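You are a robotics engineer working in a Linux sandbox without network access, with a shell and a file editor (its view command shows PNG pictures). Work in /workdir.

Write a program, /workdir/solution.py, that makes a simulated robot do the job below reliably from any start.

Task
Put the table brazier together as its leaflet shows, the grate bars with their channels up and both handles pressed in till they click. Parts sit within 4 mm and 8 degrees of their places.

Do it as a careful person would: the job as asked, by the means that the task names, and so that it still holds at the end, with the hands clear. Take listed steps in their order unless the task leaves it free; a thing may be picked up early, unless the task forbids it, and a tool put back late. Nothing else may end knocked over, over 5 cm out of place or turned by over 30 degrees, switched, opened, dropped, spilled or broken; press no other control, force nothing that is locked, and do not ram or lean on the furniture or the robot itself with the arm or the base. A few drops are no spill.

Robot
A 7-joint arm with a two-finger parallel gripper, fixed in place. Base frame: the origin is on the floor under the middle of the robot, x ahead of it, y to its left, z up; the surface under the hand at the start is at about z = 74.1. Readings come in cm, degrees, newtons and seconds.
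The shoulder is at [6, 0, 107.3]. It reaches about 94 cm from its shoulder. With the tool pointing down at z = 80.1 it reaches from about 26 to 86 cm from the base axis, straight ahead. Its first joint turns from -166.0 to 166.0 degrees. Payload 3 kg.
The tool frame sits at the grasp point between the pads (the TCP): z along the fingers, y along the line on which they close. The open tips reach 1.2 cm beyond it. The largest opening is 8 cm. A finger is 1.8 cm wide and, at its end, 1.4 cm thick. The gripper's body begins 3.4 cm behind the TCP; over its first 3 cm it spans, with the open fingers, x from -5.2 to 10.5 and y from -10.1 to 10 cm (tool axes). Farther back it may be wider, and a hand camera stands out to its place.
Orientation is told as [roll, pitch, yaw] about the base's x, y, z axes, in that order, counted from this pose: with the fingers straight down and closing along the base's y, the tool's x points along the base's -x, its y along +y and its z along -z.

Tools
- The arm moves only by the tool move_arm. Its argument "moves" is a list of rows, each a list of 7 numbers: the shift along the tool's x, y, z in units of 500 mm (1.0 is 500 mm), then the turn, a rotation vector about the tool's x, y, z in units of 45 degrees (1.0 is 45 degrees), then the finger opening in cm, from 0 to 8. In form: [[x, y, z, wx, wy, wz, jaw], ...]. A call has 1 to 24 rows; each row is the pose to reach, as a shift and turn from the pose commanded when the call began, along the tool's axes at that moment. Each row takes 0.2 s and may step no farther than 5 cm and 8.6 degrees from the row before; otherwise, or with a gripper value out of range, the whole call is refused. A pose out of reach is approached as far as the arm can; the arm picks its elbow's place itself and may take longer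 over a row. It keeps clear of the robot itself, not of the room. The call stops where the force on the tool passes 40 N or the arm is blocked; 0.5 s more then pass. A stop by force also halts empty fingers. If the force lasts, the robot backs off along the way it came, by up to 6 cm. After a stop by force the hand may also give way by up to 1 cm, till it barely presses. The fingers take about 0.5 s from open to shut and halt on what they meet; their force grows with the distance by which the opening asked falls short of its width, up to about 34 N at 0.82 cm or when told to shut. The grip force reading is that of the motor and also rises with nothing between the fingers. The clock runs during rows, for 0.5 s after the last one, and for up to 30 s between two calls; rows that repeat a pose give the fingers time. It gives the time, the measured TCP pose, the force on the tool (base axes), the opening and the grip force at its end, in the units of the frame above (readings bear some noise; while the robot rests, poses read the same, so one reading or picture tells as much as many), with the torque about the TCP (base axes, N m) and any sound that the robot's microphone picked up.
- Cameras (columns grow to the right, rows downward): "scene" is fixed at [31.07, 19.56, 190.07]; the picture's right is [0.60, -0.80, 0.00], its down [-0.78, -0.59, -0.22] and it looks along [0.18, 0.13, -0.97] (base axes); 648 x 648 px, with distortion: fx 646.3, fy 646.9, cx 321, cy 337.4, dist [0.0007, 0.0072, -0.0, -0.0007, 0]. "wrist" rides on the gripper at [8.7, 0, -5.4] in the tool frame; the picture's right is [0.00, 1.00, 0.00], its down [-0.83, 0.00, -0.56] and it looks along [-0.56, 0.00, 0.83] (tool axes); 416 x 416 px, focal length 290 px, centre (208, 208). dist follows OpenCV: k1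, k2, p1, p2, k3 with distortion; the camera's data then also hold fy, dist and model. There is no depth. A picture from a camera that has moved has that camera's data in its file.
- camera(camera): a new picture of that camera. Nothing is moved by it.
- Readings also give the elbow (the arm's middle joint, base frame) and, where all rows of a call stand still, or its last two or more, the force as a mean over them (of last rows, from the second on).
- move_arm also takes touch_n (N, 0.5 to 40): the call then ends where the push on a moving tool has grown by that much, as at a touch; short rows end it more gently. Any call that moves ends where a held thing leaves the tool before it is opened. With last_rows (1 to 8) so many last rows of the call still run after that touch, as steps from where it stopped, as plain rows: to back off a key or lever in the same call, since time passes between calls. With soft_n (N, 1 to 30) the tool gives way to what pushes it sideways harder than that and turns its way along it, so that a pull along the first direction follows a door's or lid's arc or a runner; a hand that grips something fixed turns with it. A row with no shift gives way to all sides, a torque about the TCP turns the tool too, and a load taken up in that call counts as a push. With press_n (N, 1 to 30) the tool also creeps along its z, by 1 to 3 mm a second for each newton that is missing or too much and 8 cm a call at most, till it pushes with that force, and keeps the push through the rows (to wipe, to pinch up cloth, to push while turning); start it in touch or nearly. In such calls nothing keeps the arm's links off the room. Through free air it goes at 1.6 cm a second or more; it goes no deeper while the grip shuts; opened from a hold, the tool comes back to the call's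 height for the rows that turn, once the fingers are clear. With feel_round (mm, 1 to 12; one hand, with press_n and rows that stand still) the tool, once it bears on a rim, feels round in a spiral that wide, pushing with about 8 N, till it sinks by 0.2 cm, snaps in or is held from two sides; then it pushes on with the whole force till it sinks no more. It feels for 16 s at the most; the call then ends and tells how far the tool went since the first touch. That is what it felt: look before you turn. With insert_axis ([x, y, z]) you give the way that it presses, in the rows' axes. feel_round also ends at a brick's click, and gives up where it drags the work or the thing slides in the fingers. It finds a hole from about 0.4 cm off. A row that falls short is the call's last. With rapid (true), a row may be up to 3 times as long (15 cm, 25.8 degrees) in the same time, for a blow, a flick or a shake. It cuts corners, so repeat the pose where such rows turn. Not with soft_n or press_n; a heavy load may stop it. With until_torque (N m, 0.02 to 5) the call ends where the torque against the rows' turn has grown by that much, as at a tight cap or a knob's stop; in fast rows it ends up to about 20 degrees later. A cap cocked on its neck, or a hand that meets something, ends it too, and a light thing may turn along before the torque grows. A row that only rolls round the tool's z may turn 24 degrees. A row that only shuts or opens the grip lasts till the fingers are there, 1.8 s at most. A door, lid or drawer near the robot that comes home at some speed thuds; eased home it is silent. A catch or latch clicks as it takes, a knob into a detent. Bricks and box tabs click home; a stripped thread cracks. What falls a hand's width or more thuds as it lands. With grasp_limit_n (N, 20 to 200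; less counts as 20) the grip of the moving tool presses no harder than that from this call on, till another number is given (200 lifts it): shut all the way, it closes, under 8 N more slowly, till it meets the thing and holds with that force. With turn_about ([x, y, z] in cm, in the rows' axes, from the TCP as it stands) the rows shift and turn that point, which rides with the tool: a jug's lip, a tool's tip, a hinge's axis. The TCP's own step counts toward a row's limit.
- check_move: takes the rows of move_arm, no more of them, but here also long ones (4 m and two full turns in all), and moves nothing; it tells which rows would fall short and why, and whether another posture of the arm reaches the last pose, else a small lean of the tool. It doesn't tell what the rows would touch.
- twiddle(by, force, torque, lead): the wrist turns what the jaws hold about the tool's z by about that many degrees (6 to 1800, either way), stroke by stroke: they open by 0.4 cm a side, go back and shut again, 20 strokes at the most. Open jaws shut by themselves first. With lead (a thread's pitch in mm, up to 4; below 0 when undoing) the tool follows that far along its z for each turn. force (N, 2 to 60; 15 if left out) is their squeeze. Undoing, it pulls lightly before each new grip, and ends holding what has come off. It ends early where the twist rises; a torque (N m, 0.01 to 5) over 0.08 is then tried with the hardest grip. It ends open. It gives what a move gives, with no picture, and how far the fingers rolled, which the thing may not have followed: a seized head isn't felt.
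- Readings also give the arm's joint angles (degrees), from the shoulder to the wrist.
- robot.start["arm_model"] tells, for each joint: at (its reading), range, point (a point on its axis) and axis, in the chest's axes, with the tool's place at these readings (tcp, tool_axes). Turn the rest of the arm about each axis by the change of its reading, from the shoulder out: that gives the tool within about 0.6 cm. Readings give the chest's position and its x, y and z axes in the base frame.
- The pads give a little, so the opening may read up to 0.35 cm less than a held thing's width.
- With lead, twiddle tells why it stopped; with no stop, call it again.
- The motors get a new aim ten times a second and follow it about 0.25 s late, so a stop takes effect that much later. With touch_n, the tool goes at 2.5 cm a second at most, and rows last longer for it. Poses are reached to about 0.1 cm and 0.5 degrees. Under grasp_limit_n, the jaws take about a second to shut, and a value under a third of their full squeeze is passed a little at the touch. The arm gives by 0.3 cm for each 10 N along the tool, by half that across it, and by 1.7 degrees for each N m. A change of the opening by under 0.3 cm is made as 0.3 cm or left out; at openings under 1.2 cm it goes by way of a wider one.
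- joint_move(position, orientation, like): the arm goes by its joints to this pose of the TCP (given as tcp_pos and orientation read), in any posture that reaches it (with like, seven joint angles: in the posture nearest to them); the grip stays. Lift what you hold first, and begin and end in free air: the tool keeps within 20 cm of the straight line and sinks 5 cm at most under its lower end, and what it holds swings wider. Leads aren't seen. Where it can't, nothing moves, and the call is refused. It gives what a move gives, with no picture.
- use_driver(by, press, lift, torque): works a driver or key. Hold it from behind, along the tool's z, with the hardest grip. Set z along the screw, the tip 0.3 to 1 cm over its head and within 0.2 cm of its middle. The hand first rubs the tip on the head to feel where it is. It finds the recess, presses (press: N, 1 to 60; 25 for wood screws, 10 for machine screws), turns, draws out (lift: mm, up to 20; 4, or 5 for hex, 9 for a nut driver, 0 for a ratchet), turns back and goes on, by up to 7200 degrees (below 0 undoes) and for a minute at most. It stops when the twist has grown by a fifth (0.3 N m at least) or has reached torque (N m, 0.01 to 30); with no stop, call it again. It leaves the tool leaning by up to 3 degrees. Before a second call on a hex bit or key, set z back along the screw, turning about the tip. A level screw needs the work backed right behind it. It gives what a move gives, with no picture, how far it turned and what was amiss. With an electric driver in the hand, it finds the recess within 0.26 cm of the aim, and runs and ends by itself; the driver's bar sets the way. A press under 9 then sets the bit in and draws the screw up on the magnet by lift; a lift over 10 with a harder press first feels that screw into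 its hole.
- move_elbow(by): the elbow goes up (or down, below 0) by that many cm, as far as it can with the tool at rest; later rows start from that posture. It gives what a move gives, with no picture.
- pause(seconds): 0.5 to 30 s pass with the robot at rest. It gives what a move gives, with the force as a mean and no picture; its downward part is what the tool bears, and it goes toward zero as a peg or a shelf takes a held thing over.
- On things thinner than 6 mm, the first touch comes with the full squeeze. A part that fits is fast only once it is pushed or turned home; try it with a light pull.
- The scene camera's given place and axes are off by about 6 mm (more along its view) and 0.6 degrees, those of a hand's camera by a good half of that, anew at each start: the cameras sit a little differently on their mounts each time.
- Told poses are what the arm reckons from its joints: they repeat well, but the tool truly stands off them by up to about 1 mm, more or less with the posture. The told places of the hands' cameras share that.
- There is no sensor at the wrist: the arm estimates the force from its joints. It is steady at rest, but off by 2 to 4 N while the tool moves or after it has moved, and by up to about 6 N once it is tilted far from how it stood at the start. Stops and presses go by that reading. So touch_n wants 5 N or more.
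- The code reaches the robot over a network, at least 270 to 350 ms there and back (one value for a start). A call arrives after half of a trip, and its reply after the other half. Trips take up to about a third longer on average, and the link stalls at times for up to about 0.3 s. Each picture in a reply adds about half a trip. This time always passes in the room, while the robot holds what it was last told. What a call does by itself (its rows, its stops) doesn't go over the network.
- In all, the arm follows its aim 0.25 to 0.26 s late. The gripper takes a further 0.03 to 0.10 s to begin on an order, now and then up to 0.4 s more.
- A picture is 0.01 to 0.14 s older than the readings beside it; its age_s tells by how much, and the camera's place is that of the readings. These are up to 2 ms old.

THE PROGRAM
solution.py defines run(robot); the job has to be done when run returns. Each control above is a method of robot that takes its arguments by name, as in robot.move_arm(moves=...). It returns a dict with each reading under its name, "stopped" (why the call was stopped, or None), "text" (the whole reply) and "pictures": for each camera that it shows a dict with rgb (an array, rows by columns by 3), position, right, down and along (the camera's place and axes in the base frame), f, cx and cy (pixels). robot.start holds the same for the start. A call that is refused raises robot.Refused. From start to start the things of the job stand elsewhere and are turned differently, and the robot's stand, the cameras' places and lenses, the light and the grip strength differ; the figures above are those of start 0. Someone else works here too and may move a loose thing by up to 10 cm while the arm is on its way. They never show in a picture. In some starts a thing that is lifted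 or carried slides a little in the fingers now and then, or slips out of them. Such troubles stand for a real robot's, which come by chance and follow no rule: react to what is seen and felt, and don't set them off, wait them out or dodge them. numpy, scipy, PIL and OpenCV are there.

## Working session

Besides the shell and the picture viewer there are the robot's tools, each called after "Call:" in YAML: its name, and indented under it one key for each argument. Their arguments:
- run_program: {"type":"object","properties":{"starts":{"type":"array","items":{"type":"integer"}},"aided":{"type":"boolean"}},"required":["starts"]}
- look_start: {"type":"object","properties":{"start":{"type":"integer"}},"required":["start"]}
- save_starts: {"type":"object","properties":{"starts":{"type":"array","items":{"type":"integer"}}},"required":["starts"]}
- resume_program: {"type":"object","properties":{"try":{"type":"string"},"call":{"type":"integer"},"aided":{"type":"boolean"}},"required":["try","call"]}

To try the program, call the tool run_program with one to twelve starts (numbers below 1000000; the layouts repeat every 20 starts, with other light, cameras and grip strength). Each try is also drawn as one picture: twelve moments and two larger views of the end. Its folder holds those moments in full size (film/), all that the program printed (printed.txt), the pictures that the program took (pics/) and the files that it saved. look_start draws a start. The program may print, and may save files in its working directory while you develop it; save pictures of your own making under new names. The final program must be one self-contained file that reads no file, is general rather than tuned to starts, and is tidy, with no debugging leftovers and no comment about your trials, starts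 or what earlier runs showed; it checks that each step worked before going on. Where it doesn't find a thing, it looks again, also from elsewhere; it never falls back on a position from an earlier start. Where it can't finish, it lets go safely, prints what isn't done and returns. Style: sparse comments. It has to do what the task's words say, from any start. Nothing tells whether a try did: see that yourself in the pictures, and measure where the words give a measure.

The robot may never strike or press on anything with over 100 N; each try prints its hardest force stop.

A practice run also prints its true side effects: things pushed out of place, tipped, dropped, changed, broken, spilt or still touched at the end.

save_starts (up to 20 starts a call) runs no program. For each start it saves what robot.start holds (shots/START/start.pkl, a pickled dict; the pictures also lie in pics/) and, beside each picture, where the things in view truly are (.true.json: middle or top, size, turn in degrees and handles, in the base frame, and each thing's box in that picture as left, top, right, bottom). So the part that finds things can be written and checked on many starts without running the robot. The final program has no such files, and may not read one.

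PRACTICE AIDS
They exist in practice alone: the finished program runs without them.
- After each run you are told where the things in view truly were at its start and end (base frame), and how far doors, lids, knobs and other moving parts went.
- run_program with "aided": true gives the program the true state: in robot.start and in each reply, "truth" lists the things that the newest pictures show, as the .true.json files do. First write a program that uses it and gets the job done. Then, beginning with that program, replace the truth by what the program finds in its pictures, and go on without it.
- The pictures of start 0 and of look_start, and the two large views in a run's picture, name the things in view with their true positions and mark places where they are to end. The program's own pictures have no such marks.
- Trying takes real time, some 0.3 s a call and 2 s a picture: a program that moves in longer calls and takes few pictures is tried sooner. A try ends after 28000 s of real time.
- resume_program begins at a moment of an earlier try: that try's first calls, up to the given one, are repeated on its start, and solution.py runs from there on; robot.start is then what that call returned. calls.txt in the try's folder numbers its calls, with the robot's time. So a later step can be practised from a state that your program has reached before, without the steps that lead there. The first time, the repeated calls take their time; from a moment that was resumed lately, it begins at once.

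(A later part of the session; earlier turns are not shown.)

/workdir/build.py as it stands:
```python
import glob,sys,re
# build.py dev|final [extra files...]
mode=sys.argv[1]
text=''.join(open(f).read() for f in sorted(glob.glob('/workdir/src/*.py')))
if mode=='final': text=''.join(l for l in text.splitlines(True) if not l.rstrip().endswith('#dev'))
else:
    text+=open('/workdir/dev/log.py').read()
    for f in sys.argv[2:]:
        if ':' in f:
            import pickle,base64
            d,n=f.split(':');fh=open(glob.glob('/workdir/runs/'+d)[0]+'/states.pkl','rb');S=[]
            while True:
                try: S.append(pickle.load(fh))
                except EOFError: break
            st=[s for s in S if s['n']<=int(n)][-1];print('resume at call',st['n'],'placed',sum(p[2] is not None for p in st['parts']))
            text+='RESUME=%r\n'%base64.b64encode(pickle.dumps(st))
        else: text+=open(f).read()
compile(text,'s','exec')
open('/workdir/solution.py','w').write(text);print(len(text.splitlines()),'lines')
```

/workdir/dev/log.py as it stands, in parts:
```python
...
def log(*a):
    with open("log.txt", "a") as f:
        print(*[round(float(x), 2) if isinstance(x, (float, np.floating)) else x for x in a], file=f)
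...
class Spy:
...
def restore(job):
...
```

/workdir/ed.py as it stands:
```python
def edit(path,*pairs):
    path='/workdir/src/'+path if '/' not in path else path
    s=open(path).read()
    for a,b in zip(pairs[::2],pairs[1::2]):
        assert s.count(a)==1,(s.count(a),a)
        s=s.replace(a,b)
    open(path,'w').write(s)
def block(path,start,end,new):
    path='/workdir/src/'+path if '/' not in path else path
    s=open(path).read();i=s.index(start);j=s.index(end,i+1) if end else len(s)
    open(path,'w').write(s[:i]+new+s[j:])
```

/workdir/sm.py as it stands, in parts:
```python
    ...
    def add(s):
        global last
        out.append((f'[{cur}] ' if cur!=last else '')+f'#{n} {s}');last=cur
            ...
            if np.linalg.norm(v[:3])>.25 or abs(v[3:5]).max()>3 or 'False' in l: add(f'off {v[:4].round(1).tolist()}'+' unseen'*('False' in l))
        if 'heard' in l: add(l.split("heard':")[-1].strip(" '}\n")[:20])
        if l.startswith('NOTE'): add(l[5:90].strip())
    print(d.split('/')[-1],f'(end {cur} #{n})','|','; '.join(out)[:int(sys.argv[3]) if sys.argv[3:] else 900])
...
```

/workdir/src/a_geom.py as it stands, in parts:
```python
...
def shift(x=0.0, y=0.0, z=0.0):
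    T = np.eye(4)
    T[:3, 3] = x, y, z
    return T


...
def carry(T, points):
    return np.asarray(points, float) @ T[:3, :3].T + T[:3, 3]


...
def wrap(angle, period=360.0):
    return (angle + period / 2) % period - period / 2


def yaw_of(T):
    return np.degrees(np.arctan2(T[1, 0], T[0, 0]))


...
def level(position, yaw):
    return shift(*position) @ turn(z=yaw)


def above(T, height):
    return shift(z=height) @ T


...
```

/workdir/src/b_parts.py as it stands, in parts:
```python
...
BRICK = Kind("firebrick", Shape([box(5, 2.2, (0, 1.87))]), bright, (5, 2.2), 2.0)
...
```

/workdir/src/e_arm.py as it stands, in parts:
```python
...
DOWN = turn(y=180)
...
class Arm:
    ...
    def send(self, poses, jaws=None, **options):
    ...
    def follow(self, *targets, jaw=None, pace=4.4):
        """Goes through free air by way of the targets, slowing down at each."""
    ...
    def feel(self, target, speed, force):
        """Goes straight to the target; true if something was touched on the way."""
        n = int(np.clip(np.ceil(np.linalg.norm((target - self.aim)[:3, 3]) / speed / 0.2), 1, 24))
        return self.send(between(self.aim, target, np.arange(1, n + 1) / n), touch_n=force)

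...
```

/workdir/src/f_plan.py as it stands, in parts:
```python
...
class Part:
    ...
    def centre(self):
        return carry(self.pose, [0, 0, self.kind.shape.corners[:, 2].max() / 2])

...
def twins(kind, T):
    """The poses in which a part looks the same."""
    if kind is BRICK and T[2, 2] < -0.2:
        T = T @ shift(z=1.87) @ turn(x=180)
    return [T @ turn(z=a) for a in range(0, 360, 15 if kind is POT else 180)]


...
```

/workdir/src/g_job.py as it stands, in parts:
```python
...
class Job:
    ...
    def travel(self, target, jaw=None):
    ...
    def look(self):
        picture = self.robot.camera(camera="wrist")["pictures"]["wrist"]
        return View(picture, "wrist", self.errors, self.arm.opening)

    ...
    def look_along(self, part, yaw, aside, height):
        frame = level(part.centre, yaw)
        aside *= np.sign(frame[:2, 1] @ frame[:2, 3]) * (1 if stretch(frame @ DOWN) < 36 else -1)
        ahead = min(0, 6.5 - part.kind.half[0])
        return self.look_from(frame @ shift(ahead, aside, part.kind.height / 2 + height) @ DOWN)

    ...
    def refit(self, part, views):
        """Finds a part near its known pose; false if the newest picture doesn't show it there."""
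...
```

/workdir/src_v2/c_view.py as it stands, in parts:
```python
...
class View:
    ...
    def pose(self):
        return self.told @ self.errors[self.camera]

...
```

```bash
cd /workdir && python3 - <<'EOF'
from ed import *
edit('/workdir/sm.py','''if 'heard' in l: add(l.split("heard':")[-1].strip(" '}\\n")[:20])''','''if 'heard' in l and "'snap'" not in l: add(l.split("heard':")[-1].strip(" '}\\n")[:20])
        if 'passed its limit' in l: add('FORCE '+l.split('limit at ')[1][:5]+l.split('jaw')[1][:22].split(' q')[0])
        if l.startswith('TRUTH'): bad=re.findall(r'([a-z]+)\\[([^]]*)\\] t([3-9]|[1-9]\\d+)\\b',l);[add('TILT %s %s'%(b[0],b[2])) for b in bad]''',"if l.startswith('NOTE'): add(l[5:90].strip())","if l.startswith('NOTE'): add(re.sub(' +',' ',l[5:90].strip()))")
EOF
python3 sm.py '023*' q 1500
```

```text
023_start61 (end handle 2 #582) | [brick 1] #47 FORCE 40 N  4.65 4.97 0.1; [pot] #119 the grease pot is not where it was; #119 survey; #156 high 0.46; #165 pan 0.1,-0.3,0.6; #165 off [-0.3, -0.1, 0.1, -0.3]; [gutter] #175 slide -0.1,-0.5,5; #178 high 0.35; [comb 1] #191 pull comb [-4.19 0.25 -0. ] 0.0; #195 survey; [bar 3] #310 slide -0.1,-0.2,3; [bar 5] #350 slide -0.1,-0.2,3; [bar 7] #390 slide -0.1,-0.3,3; [bar 9] #421 pull grate bar [-4.07 1.04 0. ] 12.0; #425 survey; #435 unwind; #451 pull grate bar [-4.07 1.04 0. ] 12.0; #455 FORCE 40 N  0.5 0.51 0.0; #456 survey; #503 FORCE 40 N  0.5 0.45 0.1; #504 survey
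023_start63 (end handle 2 #566) | [brick 1] #47 slide 0.1,-0.9,-1; [brick 4] #98 drag firebrick [-4.59 -7.74 0. ] 21.15; #102 survey; #124 tray [0.05 0.04]; #124 drag firebrick [-3.08 -5.15 0. ] 17.58; #129 survey; #151 tray [0.03 0.06]; [comb 2] #239 pull comb [-4.19 -0.26 -0. ] 0.0; #243 survey; [bar 4] #356 the part slipped out of the fingers; #366 review; #367 survey; #399 slide -0.1,-0.0,4; [bar 9] #499 slide -0.0,0.3,-0
023_start66 (end handle 2 #589) | [brick 1] #42 slide 0.0,-0.5,-0; [brick 4] #102 the part slipped out of the fingers; #112 review; #113 survey; [comb 2] #221 pull comb [-4.19 0.22 -0. ] 0.0; #225 survey; [bar 2] #299 slide -0.1,0.0,4; [bar 3] #319 slide -0.1,-0.3,4; [bar 4] #339 slide -0.0,-0.3,3; [bar 6] #380 slide -0.1,-0.2,4; [bar 7] #401 slide -0.1,-0.1,3; [bar 8] #411 pull grate bar [-4.2 -0.12 -0. ] 0.0; #415 survey; [bar 9] #459 pull grate bar [-4.2 -0.13 -0. ] 0.0; #463 survey; #511 survey
023_start69 (end handle 2 #469) | [comb 1] #161 pull comb [-4.17 0.49 -0. ] 0.0; #165 survey; [handle 2] #450 high 3.02
023_start71 (end handle 2 #461) | [comb 2] #179 pull comb [-4.2 -0.18 -0. ] 0.0; #183 survey; [bar 9] #395 slide 0.1,-0.5,0
023_start72 (end handle 2 #468) | [comb 2] #184 pull comb [-4.15 -0.64 -0. ] 0.0; #188 survey
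023_start74 (end handle 2 #548) | [brick 4] #114 off [0.1, -0.2, -0.2, 0.5]; [comb 2] #179 pull comb [-4.2 -0.15 -0. ] 0.0; #183 survey; [bar 9] #388 pull grate bar [-4.2 0.19 0. ] 12.0; #392 survey; #414 pull grate bar [-4.2 0.06 0. ] 0.0; #419 survey; #429 unwind; #471 survey
023_start75 (end handle 2 #467) | #9 unwind; [comb 1] #163 pull comb [-4.19 0.3 -0. ] 0.0; #167 survey
('hold', 'comb') 23 [0.72 0.74 0.8 ]; ('hold', 'firebrick') 33 [0.57 0.64 0.8 ]; ('hold', 'grate bar') 88 [0.51 0.64 0.76]; ('hold', 'grease pot') 8 [0.6  0.61 0.72]; ('hold', 'gutter') 10 [0.71 0.72 0.76]; ('hold', 'handle') 28 [0.7  0.73 0.82]; ('pan', 'pan') 330 [0.36 0.42 0.51]; ('refit', 'comb') 48 [0.53 0.57 0.69]; ('refit', 'firebrick') 122 [0.62 0.7  0.84]; ('refit', 'grate bar') 338 [0.44 0.53 0.76]; ('refit', 'grease pot') 26 [0.04 0.67 0.74]; ('refit', 'gutter') 24 [0.56 0.58 0.66]; ('refit', 'handle') 48 [0.51 0.52 0.62]; 
```

```bash
cd /workdir && f='s/{.stops so far.*//; s/miss \[[^]]*\] //; s/ q \[.*el [0-9]*//; s/  */ /g'; for n in 4[3-8] 45[3-6] 50[1-4] 15[6-9]; do grep "mv#$n " runs/023_start61/log.txt | sed "$f" | cut -c1-175; echo; done; python3 - <<'EOF'
import glob,re
for name in('firebrick 1','firebrick 2','gutter'):
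    o=[]
    for d in sorted(glob.glob('/workdir/runs/02[23]*')):
        t=open(d+'/log.txt').read();t=t[t.index('===== '+name):];t=t[:t.index('placed')];m=re.findall(r'pan pan moved \[(.*?)\]',t)[-1].split();o.append(m[name=='gutter'])
    print(name,*o)
EOF
```

```text
 mv#43 t106.2 n4 [76.64 23.85 84.53] [ 7.9 0. -4.5] F [-0.9 -0.5 -1.5] M [ 0.12 -0.13 -0.1 ] jaw 0.0 4.37 40.9 
 mv#44 t107.3 n1 [76.66 23.91 84.13] [ 7.9 0. -4. ] F [-0.9 -0.7 -0.4] M [ 0.22 -0.17 -0.09] jaw 0.0 4.37 40.5 
 mv#45 t109.8 n8 [76.59 23.95 82.25] [ 7.9 0. -3.9] F [-0.6 0.3 -1.2] M [ 0.27 -0.18 -0.03] jaw 0.0 4.37 40.8 {'touch_n': 6} 
 mv#46 t110.8 n1 [76.59 23.95 82.25] [ 8. 0. -4.] F [-1. 1.2 -1.1] M [ 0.28 -0.2 -0.04] jaw 0.0 4.37 40.8 
 mv#47 t112.0 n2 [76.58 24.17 82.32] [ 8.3 -0.2 -4.1] F [-1.7 0.6 0.8] M [ 0.26 -0.05 -0.1 ] jaw 4.65 4.97 0.1 stopped in row 2: the force on the tool passed its limit at 40 N
 mv#48 t114.3 n7 [76.62 24.15 84.92] [ 8.3 -0.2 -4.1] F [ 0. -0.7 -0.7] M [ 0.14 -0.08 -0.23] jaw 4.65 4.67 0.0 

 mv#453 t993.9 n22 [68.69 48.54 80.4 ] [ 0. -11.7 45.3] F [-1.1 -1.2 0.8] M [ 0.32 -0.17 0.14] jaw 0.5 0.51 0.1 
 mv#454 t998.0 n16 [68.7 48.54 76.52] [ 0.1 -11.9 45.7] F [-0.8 -0.9 0.8] M [ 0.25 -0.16 -0.04] jaw 0.5 0.51 0.0 {'touch_n': 6} stopped in row 16: the force on the tool change
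 mv#455 t1001.8 n24 [67.5 49.12 76.68] [ 0.1 -12.3 45.6] F [-0.2 -0.5 2.1] M [ 0.15 -0.19 -0.12] jaw 0.5 0.51 0.0 {'press_n': 12} stopped in row 15: the force on the tool pass
 mv#456 t1003.9 n6 [67.53 49.1 80.49] [ 0. -12.4 45.6] F [-1.6 -0.4 0.7] M [ 0.16 -0.36 -0.14] jaw 0.5 0.51 0.0 

 mv#501 t1104.8 n13 [64.54 49.62 80.56] [ 0.3 -11.8 45.2] F [ 0. -1.3 1.5] M [ 0.25 -0.07 -0.05] jaw 0.5 0.45 0.0 
 mv#502 t1108.8 n16 [64.55 49.6 76.52] [ 0.2 -11.7 45.7] F [-1.3 -1. 1.6] M [ 0.37 -0.26 0.03] jaw 0.5 0.45 0.0 {'touch_n': 6} stopped in row 16: the force on the tool changed
 mv#503 t1110.5 n24 [64.59 49.65 76.55] [ 0.1 -11.8 45.7] F [-0.6 -1.5 1.2] M [ 0.29 -0.18 0.02] jaw 0.5 0.45 0.1 {'press_n': 12} stopped in row 4: the force on the tool passe
 mv#504 t1112.7 n7 [64.6 49.65 80.46] [ 0.2 -11.9 45.7] F [-0.1 -1. 0.2] M [ 0.28 -0.07 -0.13] jaw 0.5 0.45 0.0 

 mv#156 t355.6 n6 [65.81 15.52 79.13] [ 0.1 -19.9 -3.9] F [-0.3 -0.2 -0.8] M [ 0.13 -0.07 0.15] jaw 0.0 3.7 40.7 {'touch_n': 6} stopped in row 6: the force on the tool changed
 mv#157 t373.4 n3 [65.51 15.39 78.7 ] [ -0.4 -20.3 -3.1] F [-1. 0.4 7.3] M [ 0.19 -0.02 0.23] jaw 0.0 3.69 39.7 {'press_n': 8, 'feel_round': 2, 'insert_axis': [0.3403795502130
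 mv#158 t374.5 n1 [65.53 15.43 78.7 ] [ -0.6 -20.1 -2.2] F [ 4.1 -4. 6.8] M [ 0.23 -0.29 0.2 ] jaw 0.0 3.69 40.7 
 mv#159 t376.4 n2 [65.53 15.42 78.7 ] [ -0.5 -20.1 -2.2] F [ 0.2 -0.2 -0.2] M [ 0.19 -0.21 0.19] jaw 4.2 4.19 0.0 

firebrick 1 -0.01 0.09 0.03 0.02 0.07 -0. 0.02 0.02 -0.02 0.02 -0.08 -0.02
firebrick 2 -0. -0.01 -0.06 -0.02 -0.03 -0.1 -0.02 -0.01 0.01 -0.04 -0.01 -0.01
gutter 0.07 0.14 0.04 0.09 0.05 0.03 0.04 0.05 0.03 0. 0.02 0.
```

```bash
cd /workdir && cat > dev/e9.py <<'EOF'

def run(robot):
    robot = Spy(robot); job = Job(robot); restore(job); arm = job.arm
    A, B = sorted([p for p in job.bench.parts if p.kind is BRICK], key=lambda p: np.linalg.norm(p.centre[:2] - (48.7, -30.3)))[:2]
    job.refit(A, [job.look_along(A, 90, 4, 8)])
    T = min(twins(BRICK, A.pose), key=lambda T: abs(wrap(yaw_of(T) - 90)))
    tool = level(carry(T, [0, 0, 1.7]), yaw_of(T)) @ DOWN
    job.travel(above(tool, 3), 5.6); arm.feel(tool, 2, 7)
    way = T[:3, 1] * np.sign(T[:3, 1] @ (B.centre - A.centre)); way[2] = 0
    job.refit(B, [job.look()])
    def see():
        job.refit(B, [job.look()]); return (B.centre - arm.pose[:3, 3]) @ way
    for name, seq, opt in [("plain", [4.65], {}), ("wide", [4.85], {}), ("eased", [4.2, 4.65], {}), ("ramp", [[3.9, 4.2, 4.5, 4.8]], {}), ("limit", [0, 4.65], dict(grasp_limit_n=20))]:
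        arm.send([arm.aim] * 2, [0, 0]); w = arm.opening
        d = see() - 2.2 - 2.2 - 1.44 + 0.12
        arm.follow(shift(*d * way) @ arm.aim, pace=0.3); B.pose = shift(*0.12 * way) @ B.pose
        a = see()
        for s in seq:
            s = s if isinstance(s, list) else [s, s]
            arm.send([arm.aim] * len(s), s, **opt)
        print(name, w, arm.opening, "gap before %.2f after %.2f" % (a, see()), "expected +%.2f" % ((arm.opening - w) / 2))
EOF
python3 build.py dev 022_start25:33 dev/e9.py
```

```text
resume at call 32 placed 0
1778 lines
```

Call:
resume_program:
  try: "022_start25"
  call: 32

```text
start 25: the program ran to its end; ended at 96 s after 37 calls; force stops 0; side effects: none; picture: runs/024_start25/film.png
truly, at the start (base frame, cm): brazier pan middle [66.2, 4.1, 78.7], turned -90.0 degrees; grate bar middle [50.8, 34.6, 76.6], turned 12.0 degrees; grate bar middle [54.1, 35.3, 76.6], turned 12.0 degrees; grate bar middle [57.5, 36.0, 76.6], turned 12.0 degrees; grate bar middle [60.8, 36.7, 76.6], turned 12.0 degrees; grate bar middle [64.1, 37.4, 76.6], turned 12.0 degrees; grate bar middle [67.5, 38.2, 76.6], turned 12.0 degrees; grate bar middle [70.8, 38.9, 76.6], turned 12.0 degrees; grate bar middle [74.1, 39.6, 76.6], turned 12.0 degrees; grate bar middle [77.4, 40.3, 76.6], turned 12.0 degrees; grate comb middle [47.0, 4.3, 76.3], turned -88.0 degrees; grate comb middle [50.8, 4.4, 76.3], turned -88.0 degrees; grease gutter middle [42.6, 4.1, 75.5], turned -88.0 degrees; small firebrick middle [48.7, -30.3, 75.6], turned 2.0 degrees; small firebrick middle [56.3, -30.0, 75.6], turned 2.0 degrees; small firebrick middle [63.9, -29.7, 75.6], turned 2.0 degrees
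truly, at the end (base frame, cm): brazier pan middle [66.2, 4.1, 78.7], turned -90.0 degrees; grate bar middle [50.8, 34.6, 76.6], turned 12.0 degrees; grate bar middle [54.1, 35.3, 76.6], turned 12.0 degrees; grate bar middle [57.5, 36.0, 76.6], turned 12.0 degrees; grate bar middle [60.8, 36.7, 76.6], turned 12.0 degrees; grate bar middle [64.1, 37.4, 76.6], turned 12.0 degrees; grate bar middle [67.5, 38.2, 76.6], turned 12.0 degrees; grate bar middle [70.8, 38.9, 76.6], turned 12.0 degrees; grate bar middle [74.1, 39.6, 76.6], turned 12.0 degrees; grate bar middle [77.4, 40.3, 76.6], turned 12.0 degrees; grate comb middle [47.0, 4.3, 76.3], turned -88.0 degrees; grate comb middle [50.8, 4.4, 76.3], turned -88.0 degrees; grease gutter middle [42.6, 4.1, 75.5], turned -88.0 degrees; small firebrick middle [53.6, -30.1, 75.6], turned 2.0 degrees; small firebrick middle [60.0, -29.8, 75.6], turned 3.0 degrees; small firebrick middle [64.4, -29.7, 75.6], turned 3.0 degrees
plain 4.37 4.67 gap before 5.94 after 6.52 expected +0.15
wide 4.37 4.86 gap before 5.92 after 6.50 expected +0.25
eased 4.37 4.67 gap before 5.91 after 6.42 expected +0.15
ramp 4.37 4.79 gap before 5.89 after 6.48 expected +0.21
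limit 4.37 4.67 gap before 5.92 after 6.48 expected +0.15
```

```bash
cd /workdir && python3 - <<'EOF'
from ed import *
block('/workdir/dev/e9.py','    for name, seq, opt in','        arm.send([arm.aim] * 2, [0, 0])','''    for name, seq, opt in [("a", [4.0], {}), ("b", [4.0, 4.4], {}), ("c", [4.42], {}), ("d", [3.95, 4.3, 4.65], {}), ("e", [4.4, 4.75], {}), ("f", [4.52], {})]:
''')
edit('/workdir/dev/e9.py','''            arm.send([arm.aim] * len(s), s, **opt)
''','''            arm.send([arm.aim] * len(s), s, **opt); print(" ", s[-1], arm.opening, arm.reading["grip_force"], end=";")
''')
EOF
python3 build.py dev 022_start25:33 dev/e9.py
```

```text
resume at call 32 placed 0
1778 lines
```

Call:
resume_program:
  try: "022_start25"
  call: 32

```text
start 25: the program ran to its end; ended at 105 s after 45 calls; force stops 0; side effects: none; picture: runs/025_start25/film.png
truly, at the start (base frame, cm): brazier pan middle [66.2, 4.1, 78.7], turned -90.0 degrees; grate bar middle [50.8, 34.6, 76.6], turned 12.0 degrees; grate bar middle [54.1, 35.3, 76.6], turned 12.0 degrees; grate bar middle [57.5, 36.0, 76.6], turned 12.0 degrees; grate bar middle [60.8, 36.7, 76.6], turned 12.0 degrees; grate bar middle [64.1, 37.4, 76.6], turned 12.0 degrees; grate bar middle [67.5, 38.2, 76.6], turned 12.0 degrees; grate bar middle [70.8, 38.9, 76.6], turned 12.0 degrees; grate bar middle [74.1, 39.6, 76.6], turned 12.0 degrees; grate bar middle [77.4, 40.3, 76.6], turned 12.0 degrees; grate comb middle [47.0, 4.3, 76.3], turned -88.0 degrees; grate comb middle [50.8, 4.4, 76.3], turned -88.0 degrees; grease gutter middle [42.6, 4.1, 75.5], turned -88.0 degrees; small firebrick middle [48.7, -30.3, 75.6], turned 2.0 degrees; small firebrick middle [56.3, -30.0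, 75.6], turned 2.0 degrees; small firebrick middle [63.9, -29.7, 75.6], turned 2.0 degrees
truly, at the end (base frame, cm): brazier pan middle [66.2, 4.1, 78.7], turned -90.0 degrees; grate bar middle [50.8, 34.6, 76.6], turned 12.0 degrees; grate bar middle [54.1, 35.3, 76.6], turned 12.0 degrees; grate bar middle [57.5, 36.0, 76.6], turned 12.0 degrees; grate bar middle [60.8, 36.7, 76.6], turned 12.0 degrees; grate bar middle [64.1, 37.4, 76.6], turned 12.0 degrees; grate bar middle [67.5, 38.2, 76.6], turned 12.0 degrees; grate bar middle [70.8, 38.9, 76.6], turned 12.0 degrees; grate bar middle [74.1, 39.6, 76.6], turned 12.0 degrees; grate bar middle [77.4, 40.3, 76.6], turned 12.0 degrees; grate comb middle [47.0, 4.3, 76.3], turned -88.0 degrees; grate comb middle [50.8, 4.4, 76.3], turned -88.0 degrees; grease gutter middle [42.6, 4.1, 75.5], turned -88.0 degrees; small firebrick middle [53.9, -30.1, 75.6], turned 2.0 degrees; small firebrick middle [60.2, -30.0, 75.6], turned 2.0 degrees; small firebrick middle [64.9, -29.7, 75.6], turned 2.0 degrees
  4.0 4.41 16.2;a 4.37 4.41 gap before 5.91 after 5.90 expected +0.02
  4.0 4.41 16.1;  4.4 4.41 0.6;b 4.37 4.41 gap before 5.91 after 6.59 expected +0.02
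  4.42 4.41 0.9;c 4.37 4.41 gap before 5.91 after 6.43 expected +0.02
  3.95 4.41 16.1;  4.3 4.41 16.5;  4.65 4.67 0.1;d 4.37 4.67 gap before 5.88 after 6.41 expected +0.15
  4.4 4.41 0.5;  4.75 4.79 0.0;e 4.37 4.79 gap before 5.90 after 6.40 expected +0.21
  4.52 4.48 0.1;f 4.37 4.48 gap before 5.89 after 6.36 expected +0.06
```

```bash
cd /workdir && ls && wc -l src/*.py && cat build.py && cat src/a_geom.py src/b_parts.py
```

```text
build.py
dev
ed.py
geo.py
lg.sh
lst.py
mont.py
o1.txt
o2.txt
pics
runs
shots
show.py
sm.py
solution.py
src
src_v1
src_v2
start0
t1.py
t10.py
t11.py
t12.py
t13.py
t14.py
t15.py
t16.py
t17.py
t18.py
t19.py
t2.py
t20.py
t21.py
t22.py
t23.py
t24.py
t25.py
t26.py
t27.py
t28.py
t29.py
t3.py
t30.py
t31.py
t4.py
t5.py
t6.py
t7.py
t8.py
t9.py
v
  187 src/a_geom.py
  125 src/b_parts.py
  317 src/c_view.py
   71 src/d_find.py
  147 src/e_arm.py
  356 src/f_plan.py
  495 src/g_job.py
 1698 total
import glob,sys,re
# build.py dev|final [extra files...]
mode=sys.argv[1]
text=''.join(open(f).read() for f in sorted(glob.glob('/workdir/src/*.py')))
if mode=='final': text=''.join(l for l in text.splitlines(True) if not l.rstrip().endswith('#dev'))
else:
    text+=open('/workdir/dev/log.py').read()
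    for f in sys.argv[2:]:
        if ':' in f:
            import pickle,base64
            d,n=f.split(':');fh=open(glob.glob('/workdir/runs/'+d)[0]+'/states.pkl','rb');S=[]
            while True:
                try: S.append(pickle.load(fh))
                except EOFError: break
            st=[s for s in S if s['n']<=int(n)][-1];print('resume at call',st['n'],'placed',sum(p[2] is not None for p in st['parts']))
            text+='RESUME=%r\n'%base64.b64encode(pickle.dumps(st))
        else: text+=open(f).read()
compile(text,'s','exec')
open('/workdir/solution.py','w').write(text);print(len(text.splitlines()),'lines')
"""Assembles the table brazier: bricks, grease pot, gutter, combs, grate bars, handles.

Every part is found by fitting the edges of a solid model to the pictures.
Lengths are in cm, angles in degrees, poses are 4x4 matrices in the base frame.
"""
import collections
import contextlib
import copy
import itertools

import cv2
import numpy as np
from scipy.ndimage import grey_erosion, grey_opening
from scipy.spatial import ConvexHull
from scipy.spatial.transform import Rotation

UP = np.array([0.0, 0.0, 1.0])


# ---------------------------------------------------------------- poses

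def shift(x=0.0, y=0.0, z=0.0):
    T = np.eye(4)
    T[:3, 3] = x, y, z
    return T


def turn(x=0.0, y=0.0, z=0.0):
    T = np.eye(4)
    T[:3, :3] = Rotation.from_rotvec([x, y, z], degrees=True).as_matrix()
    return T


def twist(d):
    return shift(*d[:3]) @ turn(*d[3:])


def untwist(T):
    return np.r_[T[:3, 3], Rotation.from_matrix(T[:3, :3]).as_rotvec(degrees=True)]


def inv(T):
    return np.linalg.inv(T)


def carry(T, points):
    return np.asarray(points, float) @ T[:3, :3].T + T[:3, 3]


def unit(v):
    return v / np.maximum(np.linalg.norm(v, axis=-1, keepdims=True), 1e-12)


def first(row):
    return row[0]


def wrap(angle, period=360.0):
    return (angle + period / 2) % period - period / 2


def yaw_of(T):
    return np.degrees(np.arctan2(T[1, 0], T[0, 0]))


def tilt_of(T):
    return np.degrees(np.arccos(np.clip(T[2, 2], -1, 1)))


def level(position, yaw):
    return shift(*position) @ turn(z=yaw)


def above(T, height):
    return shift(z=height) @ T


# ---------------------------------------------------------------- solid models

def span(a):
    return (-a, a) if np.isscalar(a) else a


def box(x, y, z):
    return np.array(list(itertools.product(span(x), span(y), span(z))), float)


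def prism(outline, axis, extent):
    return np.array([np.insert(np.array(p, float), axis, e) for e in span(extent) for p in outline])


def rod(radius, axis, extent, at=(0, 0), sides=24):
    a = np.arange(sides) * 2 * np.pi / sides
    return prism(np.c_[np.cos(a), np.sin(a)] * radius + at, axis, extent)


def hoop(radius, z, at=(0, 0), sides=24):
    a = np.arange(sides + 1) * 2 * np.pi / sides
    radius = radius / np.cos(np.pi / sides)
    return np.c_[at[0] + radius * np.cos(a), at[1] + radius * np.sin(a), np.full(sides + 1, z)]


def skin(outline, axis, extent, step):
    """Points all over the sides of a prism."""
    loop = np.array(outline + outline[:1], float)
    rim = np.vstack([np.linspace(a, b, int(np.linalg.norm(b - a) / step) + 1, endpoint=False)
                     for a, b in zip(loop, loop[1:])])
    layers = np.linspace(-extent, extent, int(2 * extent / step) + 2)
    return np.vstack([np.insert(rim, axis, e, axis=1) for e in layers])


def both_ends(solids):
    return [s * [side, 1, 1] for s in solids for side in (1, -1)]


class Shape:
    """A union of convex solids, with points along its edges. Lines lie on faces that look up."""

    def __init__(self, solids, lines=(), blind=(), step=0.4):
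        self.solids = list(solids) + list(blind)
        hulls = [ConvexHull(s) for s in self.solids]
        self.planes = [np.unique(h.equations.round(6), axis=0) for h in hulls]
        self.bounds = np.array([[s.min(0), s.max(0)] for s in self.solids])
        self.corners = np.vstack(list(solids) + list(lines))
        edges, base = [], 0
        for solid, hull in zip(solids, hulls):
            normal = hull.equations[:, :3]
            for f, others in enumerate(hull.neighbors):
                for k, g in enumerate(others):
                    if f < g and normal[f] @ normal[g] < 0.9999:
                        i, j = np.delete(hull.simplices[f], k) + base
                        edges.append((i, j, normal[f], normal[g], False))
            base += len(solid)
        for line in lines:
            edges += [(base + i, base + i + 1, UP, UP, True) for i in range(len(line) - 1)]
            base += len(line)
        rows = []
        for i, j, a, b, drawn in edges:
            n = max(1, round(np.linalg.norm(self.corners[j] - self.corners[i]) / step))
            rows += [(i, j, (k + 0.5) / n, drawn, *a, *b) for k in range(n)]
        self._keep(np.array(rows))
        self._keep(self.rows[self._creased() | (self.rows[:, 3] > 0)])

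    def _keep(self, rows):
        self.rows = rows
        a, b = self.corners[rows[:, 0].astype(int)], self.corners[rows[:, 1].astype(int)]
        self.points = a + (b - a) * rows[:, 2:3]
        self.tangents = unit(b - a)
        self.left, self.right = rows[:, 4:7], rows[:, 7:10]
        self.round = ((self.left * self.right).sum(1) > 0.95) & (rows[:, 3] == 0)

    def _creased(self):
        a = (np.arange(36)[:, None, None] + 0.37) * np.pi / 18
        ring = np.cos(a) * self.left + np.sin(a) * np.cross(self.tangents, self.left)
        filled = (self.gap((self.points + 0.01 * ring).reshape(-1, 3)) < 0).reshape(36, -1).sum(0)
        return np.where(self.round, filled < 20, (abs(filled - 18) > 1) & (filled < 34))

    def gap(self, points):
        """About how far the points are outside the shape; below zero inside."""
        return np.min([(points @ p[:, :3].T + p[:, 3]).max(1) for p in self.planes], axis=0)

    def hides(self, points, eye, grown=-0.01):
        hidden = np.zeros(len(points), bool)
        rays = eye - points
        rays[abs(rays) < 1e-9] = 1e-9
        for planes, (low, high) in zip(self.planes, self.bounds):
            a, b = (low - grown - points) / rays, (high + grown - points) / rays
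            enter, leave = np.minimum(a, b).max(1), np.maximum(a, b).min(1)
            near = np.flatnonzero(~hidden & (np.maximum(enter, 0) < np.minimum(leave, 1)))
            if len(near):
                rate = rays[near] @ planes[:, :3].T + 1e-12
                t = (grown - planes[:, 3] - points[near] @ planes[:, :3].T) / rate
                enter, leave = np.where(rate < 0, t, 0).max(1), np.where(rate > 0, t, 1).min(1)
                hidden[near] = np.maximum(enter, 0) < np.minimum(leave, 1)
        return hidden

    def facing(self, eye):
        """The edge points seen from the eye, with the outward direction of those on the outline."""
        rays = unit(eye - self.points)
        a, b = (rays * self.left).sum(1), (rays * self.right).sum(1)
        index = np.flatnonzero((a * b < 0) | (~self.round & (np.minimum(a, b) > 0)))
        index = index[~self.hides(self.points[index], eye)]
        out = unit(np.cross(self.tangents, rays))[index]
        out *= np.sign((out * (self.left + self.right)[index]).sum(1))[:, None]
        beside = self.points[index] + 0.08 * out
        out[self.hides(beside - 30 * rays[index], beside + 30 * rays[index], 0.0)] = 0
        return index, out


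# ---------------------------------------------------------------- the kit
# The pan's frame: on the bench under the middle of its board, x to the right, y to the back.
# A part's frame: the middle of its foot, x along its length.

BOARD, FLOOR, RIM, TRAY = 2.0, 5.9, 9.9, 0.9
MIDDLE, DRAIN = 2.28, -7.92
BAYS = (-9.3, -3.1, 3.1, 9.3)
SLOTS, SLOT_FLOOR = (MIDDLE + 5.9, MIDDLE - 5.9), 8.1
BRACKET, SOCKET, SOCKET_FLOOR = 7.8, 14.6, 6.65
NOTCH, GRATE, BAR_MIDDLE, GRIP = 2.42, 10.55, 1.29, 7.6


def pan_shape():
    front, back, walls = MIDDLE - 7.3, MIDDLE + 7.3, (5.55, RIM)
    whole = [box(15.58, 10.63, (0, 1.83)), box(13.6, (front + 0.3, back - 0.3), (5.55, FLOOR)),
             box(13.6, (front, front + 0.3), walls), box(13.6, (back - 0.3, back), walls),
             rod(2.37, 2, (1.83, 2.63), (0, DRAIN))]
    half = [box((13.6, 13.9), (front, back), walls), box((10.8, 12.9), (DRAIN - 1.55, front), (7.4, BRACKET)),
            box((12.65, 12.9), (DRAIN - 1.33, DRAIN + 1.33), (BRACKET, 8.7))]
    lines = [hoop(2.06, 2.63, (0, DRAIN))]
    for s in (-1, 1):
        half += [rod(0.71, 2, (6.47, RIM), (SOCKET, MIDDLE + 4 * s)),
                 box((10.8, 12.9), (DRAIN + 1.33 * s, DRAIN + 1.55 * s), (BRACKET, 8.7))]
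        for y in SLOTS:
            cheek = [(0.3, FLOOR), (0.75, FLOOR), (0.75, RIM), (0.46, RIM), (0.3, RIM - 0.4)]
            half.append(prism([(y + s * a, b) for a, b in cheek], 0, (12.85, 13.6)))
        for x in BAYS[2:]:
            half += [box((x + 2.37 * s, x + 2.57 * s), (MIDDLE - 5.38, MIDDLE + 5.38), (FLOOR, 6.4)),
                     box((x - 2.37, x + 2.37), (MIDDLE + 5.18 * s, MIDDLE + 5.38 * s), (FLOOR, 6.4))]
    half += [box((12.85, 13.6), (y - 0.3, y + 0.3), (FLOOR, SLOT_FLOOR)) for y in SLOTS]
    return Shape(whole + both_ends(half), lines, step=0.6)


def comb_shape():
    teeth = [prism([(x - 1.27, NOTCH), (min(x + 1.27, 13.5), NOTCH), (min(x + 0.22, 13.5), 3.47),
                    (x - 0.22, 3.47)], 1, 0.25) for x in np.arange(1.5, 14, 3)]
    return Shape([box(13.5, 0.25, (0, NOTCH))] + both_ends(teeth))


def bar_shape():
    side = [prism([(0.17, 0), (0.85, 0.6), (0.7, 0.7), (0.14, 0.13)], 0, 9.5),
            prism([(0.85, 0.6), (0.85, 1.47), (0.7, 1.47), (0.7, 0.7)], 0, 9.5)]
    keel = prism([(0.17, 0), (0.14, 0.13), (-0.14, 0.13), (-0.17, 0)], 0, 9.5)
    return Shape(side + [s * [1, -1, 1] for s in side] + [keel])


def gutter_shape():
    walls = [box(12.5, (0.91 * s, 1.2 * s), (0.27, 1.77)) for s in (-1, 1)]
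    return Shape([box(12.5, 1.2, (0, 0.27))] + walls + both_ends([box((12.21, 12.5), 0.91, (0.27, 1.77))]))


def handle_shape():
    grip = np.vstack([rod(1.05, 0, 4.57, (0, GRIP)), rod(0.92, 0, 4.69, (0, GRIP))])
    leg = np.vstack([rod(0.3, 2, (0.24, GRIP), (4, 0)), rod(0.13, 2, (0, 1), (4, 0))])
    return Shape([grip] + both_ends([leg]))


def bright(r, g, b):
    return np.log(r + g + 40) / 0.25


def dark(r, g, b):
    return -np.log(2 * r + g + 40) / 0.5


def blue(r, g, b):
    return (b - r) / (r + b + 30) / 0.35


def grey(r, g, b):
    return -abs(b - r) / (r + b + 30) / 0.15


def orange(r, g, b):
    return (np.minimum(r, 1.4 * g) - b) / (r + b + 60) / 0.14


class Kind:
    """A kind of part: its model, the tint that sets it off, its bounding blocks and footprint."""

    def __init__(self, name, shape, tint, half, height, blocks=None):
        self.name, self.shape, self.tint, self.half, self.height = name, shape, tint, half, height
        self.cue = None if tint is bright else tint
        blocks = blocks or [box(*half, (0, height))]
        self.blocks = np.array([[(b.max(0) + b.min(0)) / 2, (b.max(0) - b.min(0)) / 2] for b in blocks])
        if half[0] == half[1]:
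            a = np.arange(48) * np.pi / 24
            self.rim = np.c_[np.cos(a), np.sin(a), np.cos(a), np.sin(a)] * [*half, 1 / 48, 1 / 48]
        else:
            ends = min(0.4, 2 * half[1] / half[0])
            self.rim = np.array([row for t in np.linspace(-0.95, 0.95, 60) for s in (-1, 1) for row in (
                [t * half[0], s * half[1], 0, s * (1 - ends) / 120],
                [s * half[0], t * half[1], s * ends / 120, 0])])

    def plain(self):
        """The same kind, to be seen against any ground."""
        other = copy.copy(self)
        other.cue = None
        return other


PAN = Kind("pan", pan_shape(), dark, (13.9, 7.3), RIM, [
    box(15.7, 10.75, (0, BOARD)), box(13.9, (MIDDLE - 7.3, MIDDLE + 7.3), (0, FLOOR + 0.3)),
    box(13.9, (MIDDLE - 7.3, MIDDLE - 7), (0, RIM)), box(13.9, (MIDDLE + 7, MIDDLE + 7.3), (0, RIM)),
    *both_ends([box((13.6, 15.3), (MIDDLE - 7.3, MIDDLE + 7.3), (0, RIM)),
                box((10.8, 12.9), (DRAIN - 1.55, MIDDLE - 7.3), (7.4, 8.7))])])
BRICK = Kind("firebrick", Shape([box(5, 2.2, (0, 1.87))]), bright, (5, 2.2), 2.0)
POT = Kind("grease pot", Shape([rod(1.9, 2, (0.05, 3.17))], [hoop(1.58, 3.17)]), blue, (1.9, 1.9), 3.2)
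GUTTER = Kind("gutter", gutter_shape(), blue, (12.5, 1.2), 1.8)
COMB = Kind("comb", comb_shape(), dark, (13.5, 0.25), 3.45)
BAR = Kind("grate bar", bar_shape(), grey, (9.5, 0.85), 1.5)
HANDLE = Kind("handle", handle_shape(), orange, (4.69, 1.0), GRIP + 1.05)
KIT = {BRICK: 4, POT: 1, GUTTER: 1, COMB: 2, BAR: 9, HANDLE: 2}

# What parts stand in on their trays, in the part's frame, and how high over the bench if not on the tray.
STANDS = {BAR: Kind("rack", None, None, (6.6, 2.1), 1.1, both_ends([box((5.4, 6.6), 2.1, (-1.2, 1.1))])),
          COMB: Kind("blocks", None, None, (11, 0.9), 1.6, both_ends([box((8.4, 11), 0.9, (0, 1.6))])),
          HANDLE: Kind("pegs", None, None, (4.7, 0.7), 3.0, both_ends([box((3.3, 4.7), 0.7, (0, 3))]))}
STANDING = {BAR: 2.1}

FINGER = Shape([box(0.86, (0, 0.938), (-0.53, 0.99)), box(0.86, (0.95, 1.44), (-0.53, 0.99))],
               blind=[prism([(0.8, -0.56), (1.6, -0.56), (1.5, -2.2), (2.7, -2.2)], 0, 0.9),
                      box(1.3, (0.9, 2.7), (-4, -2))], step=0.15)
```

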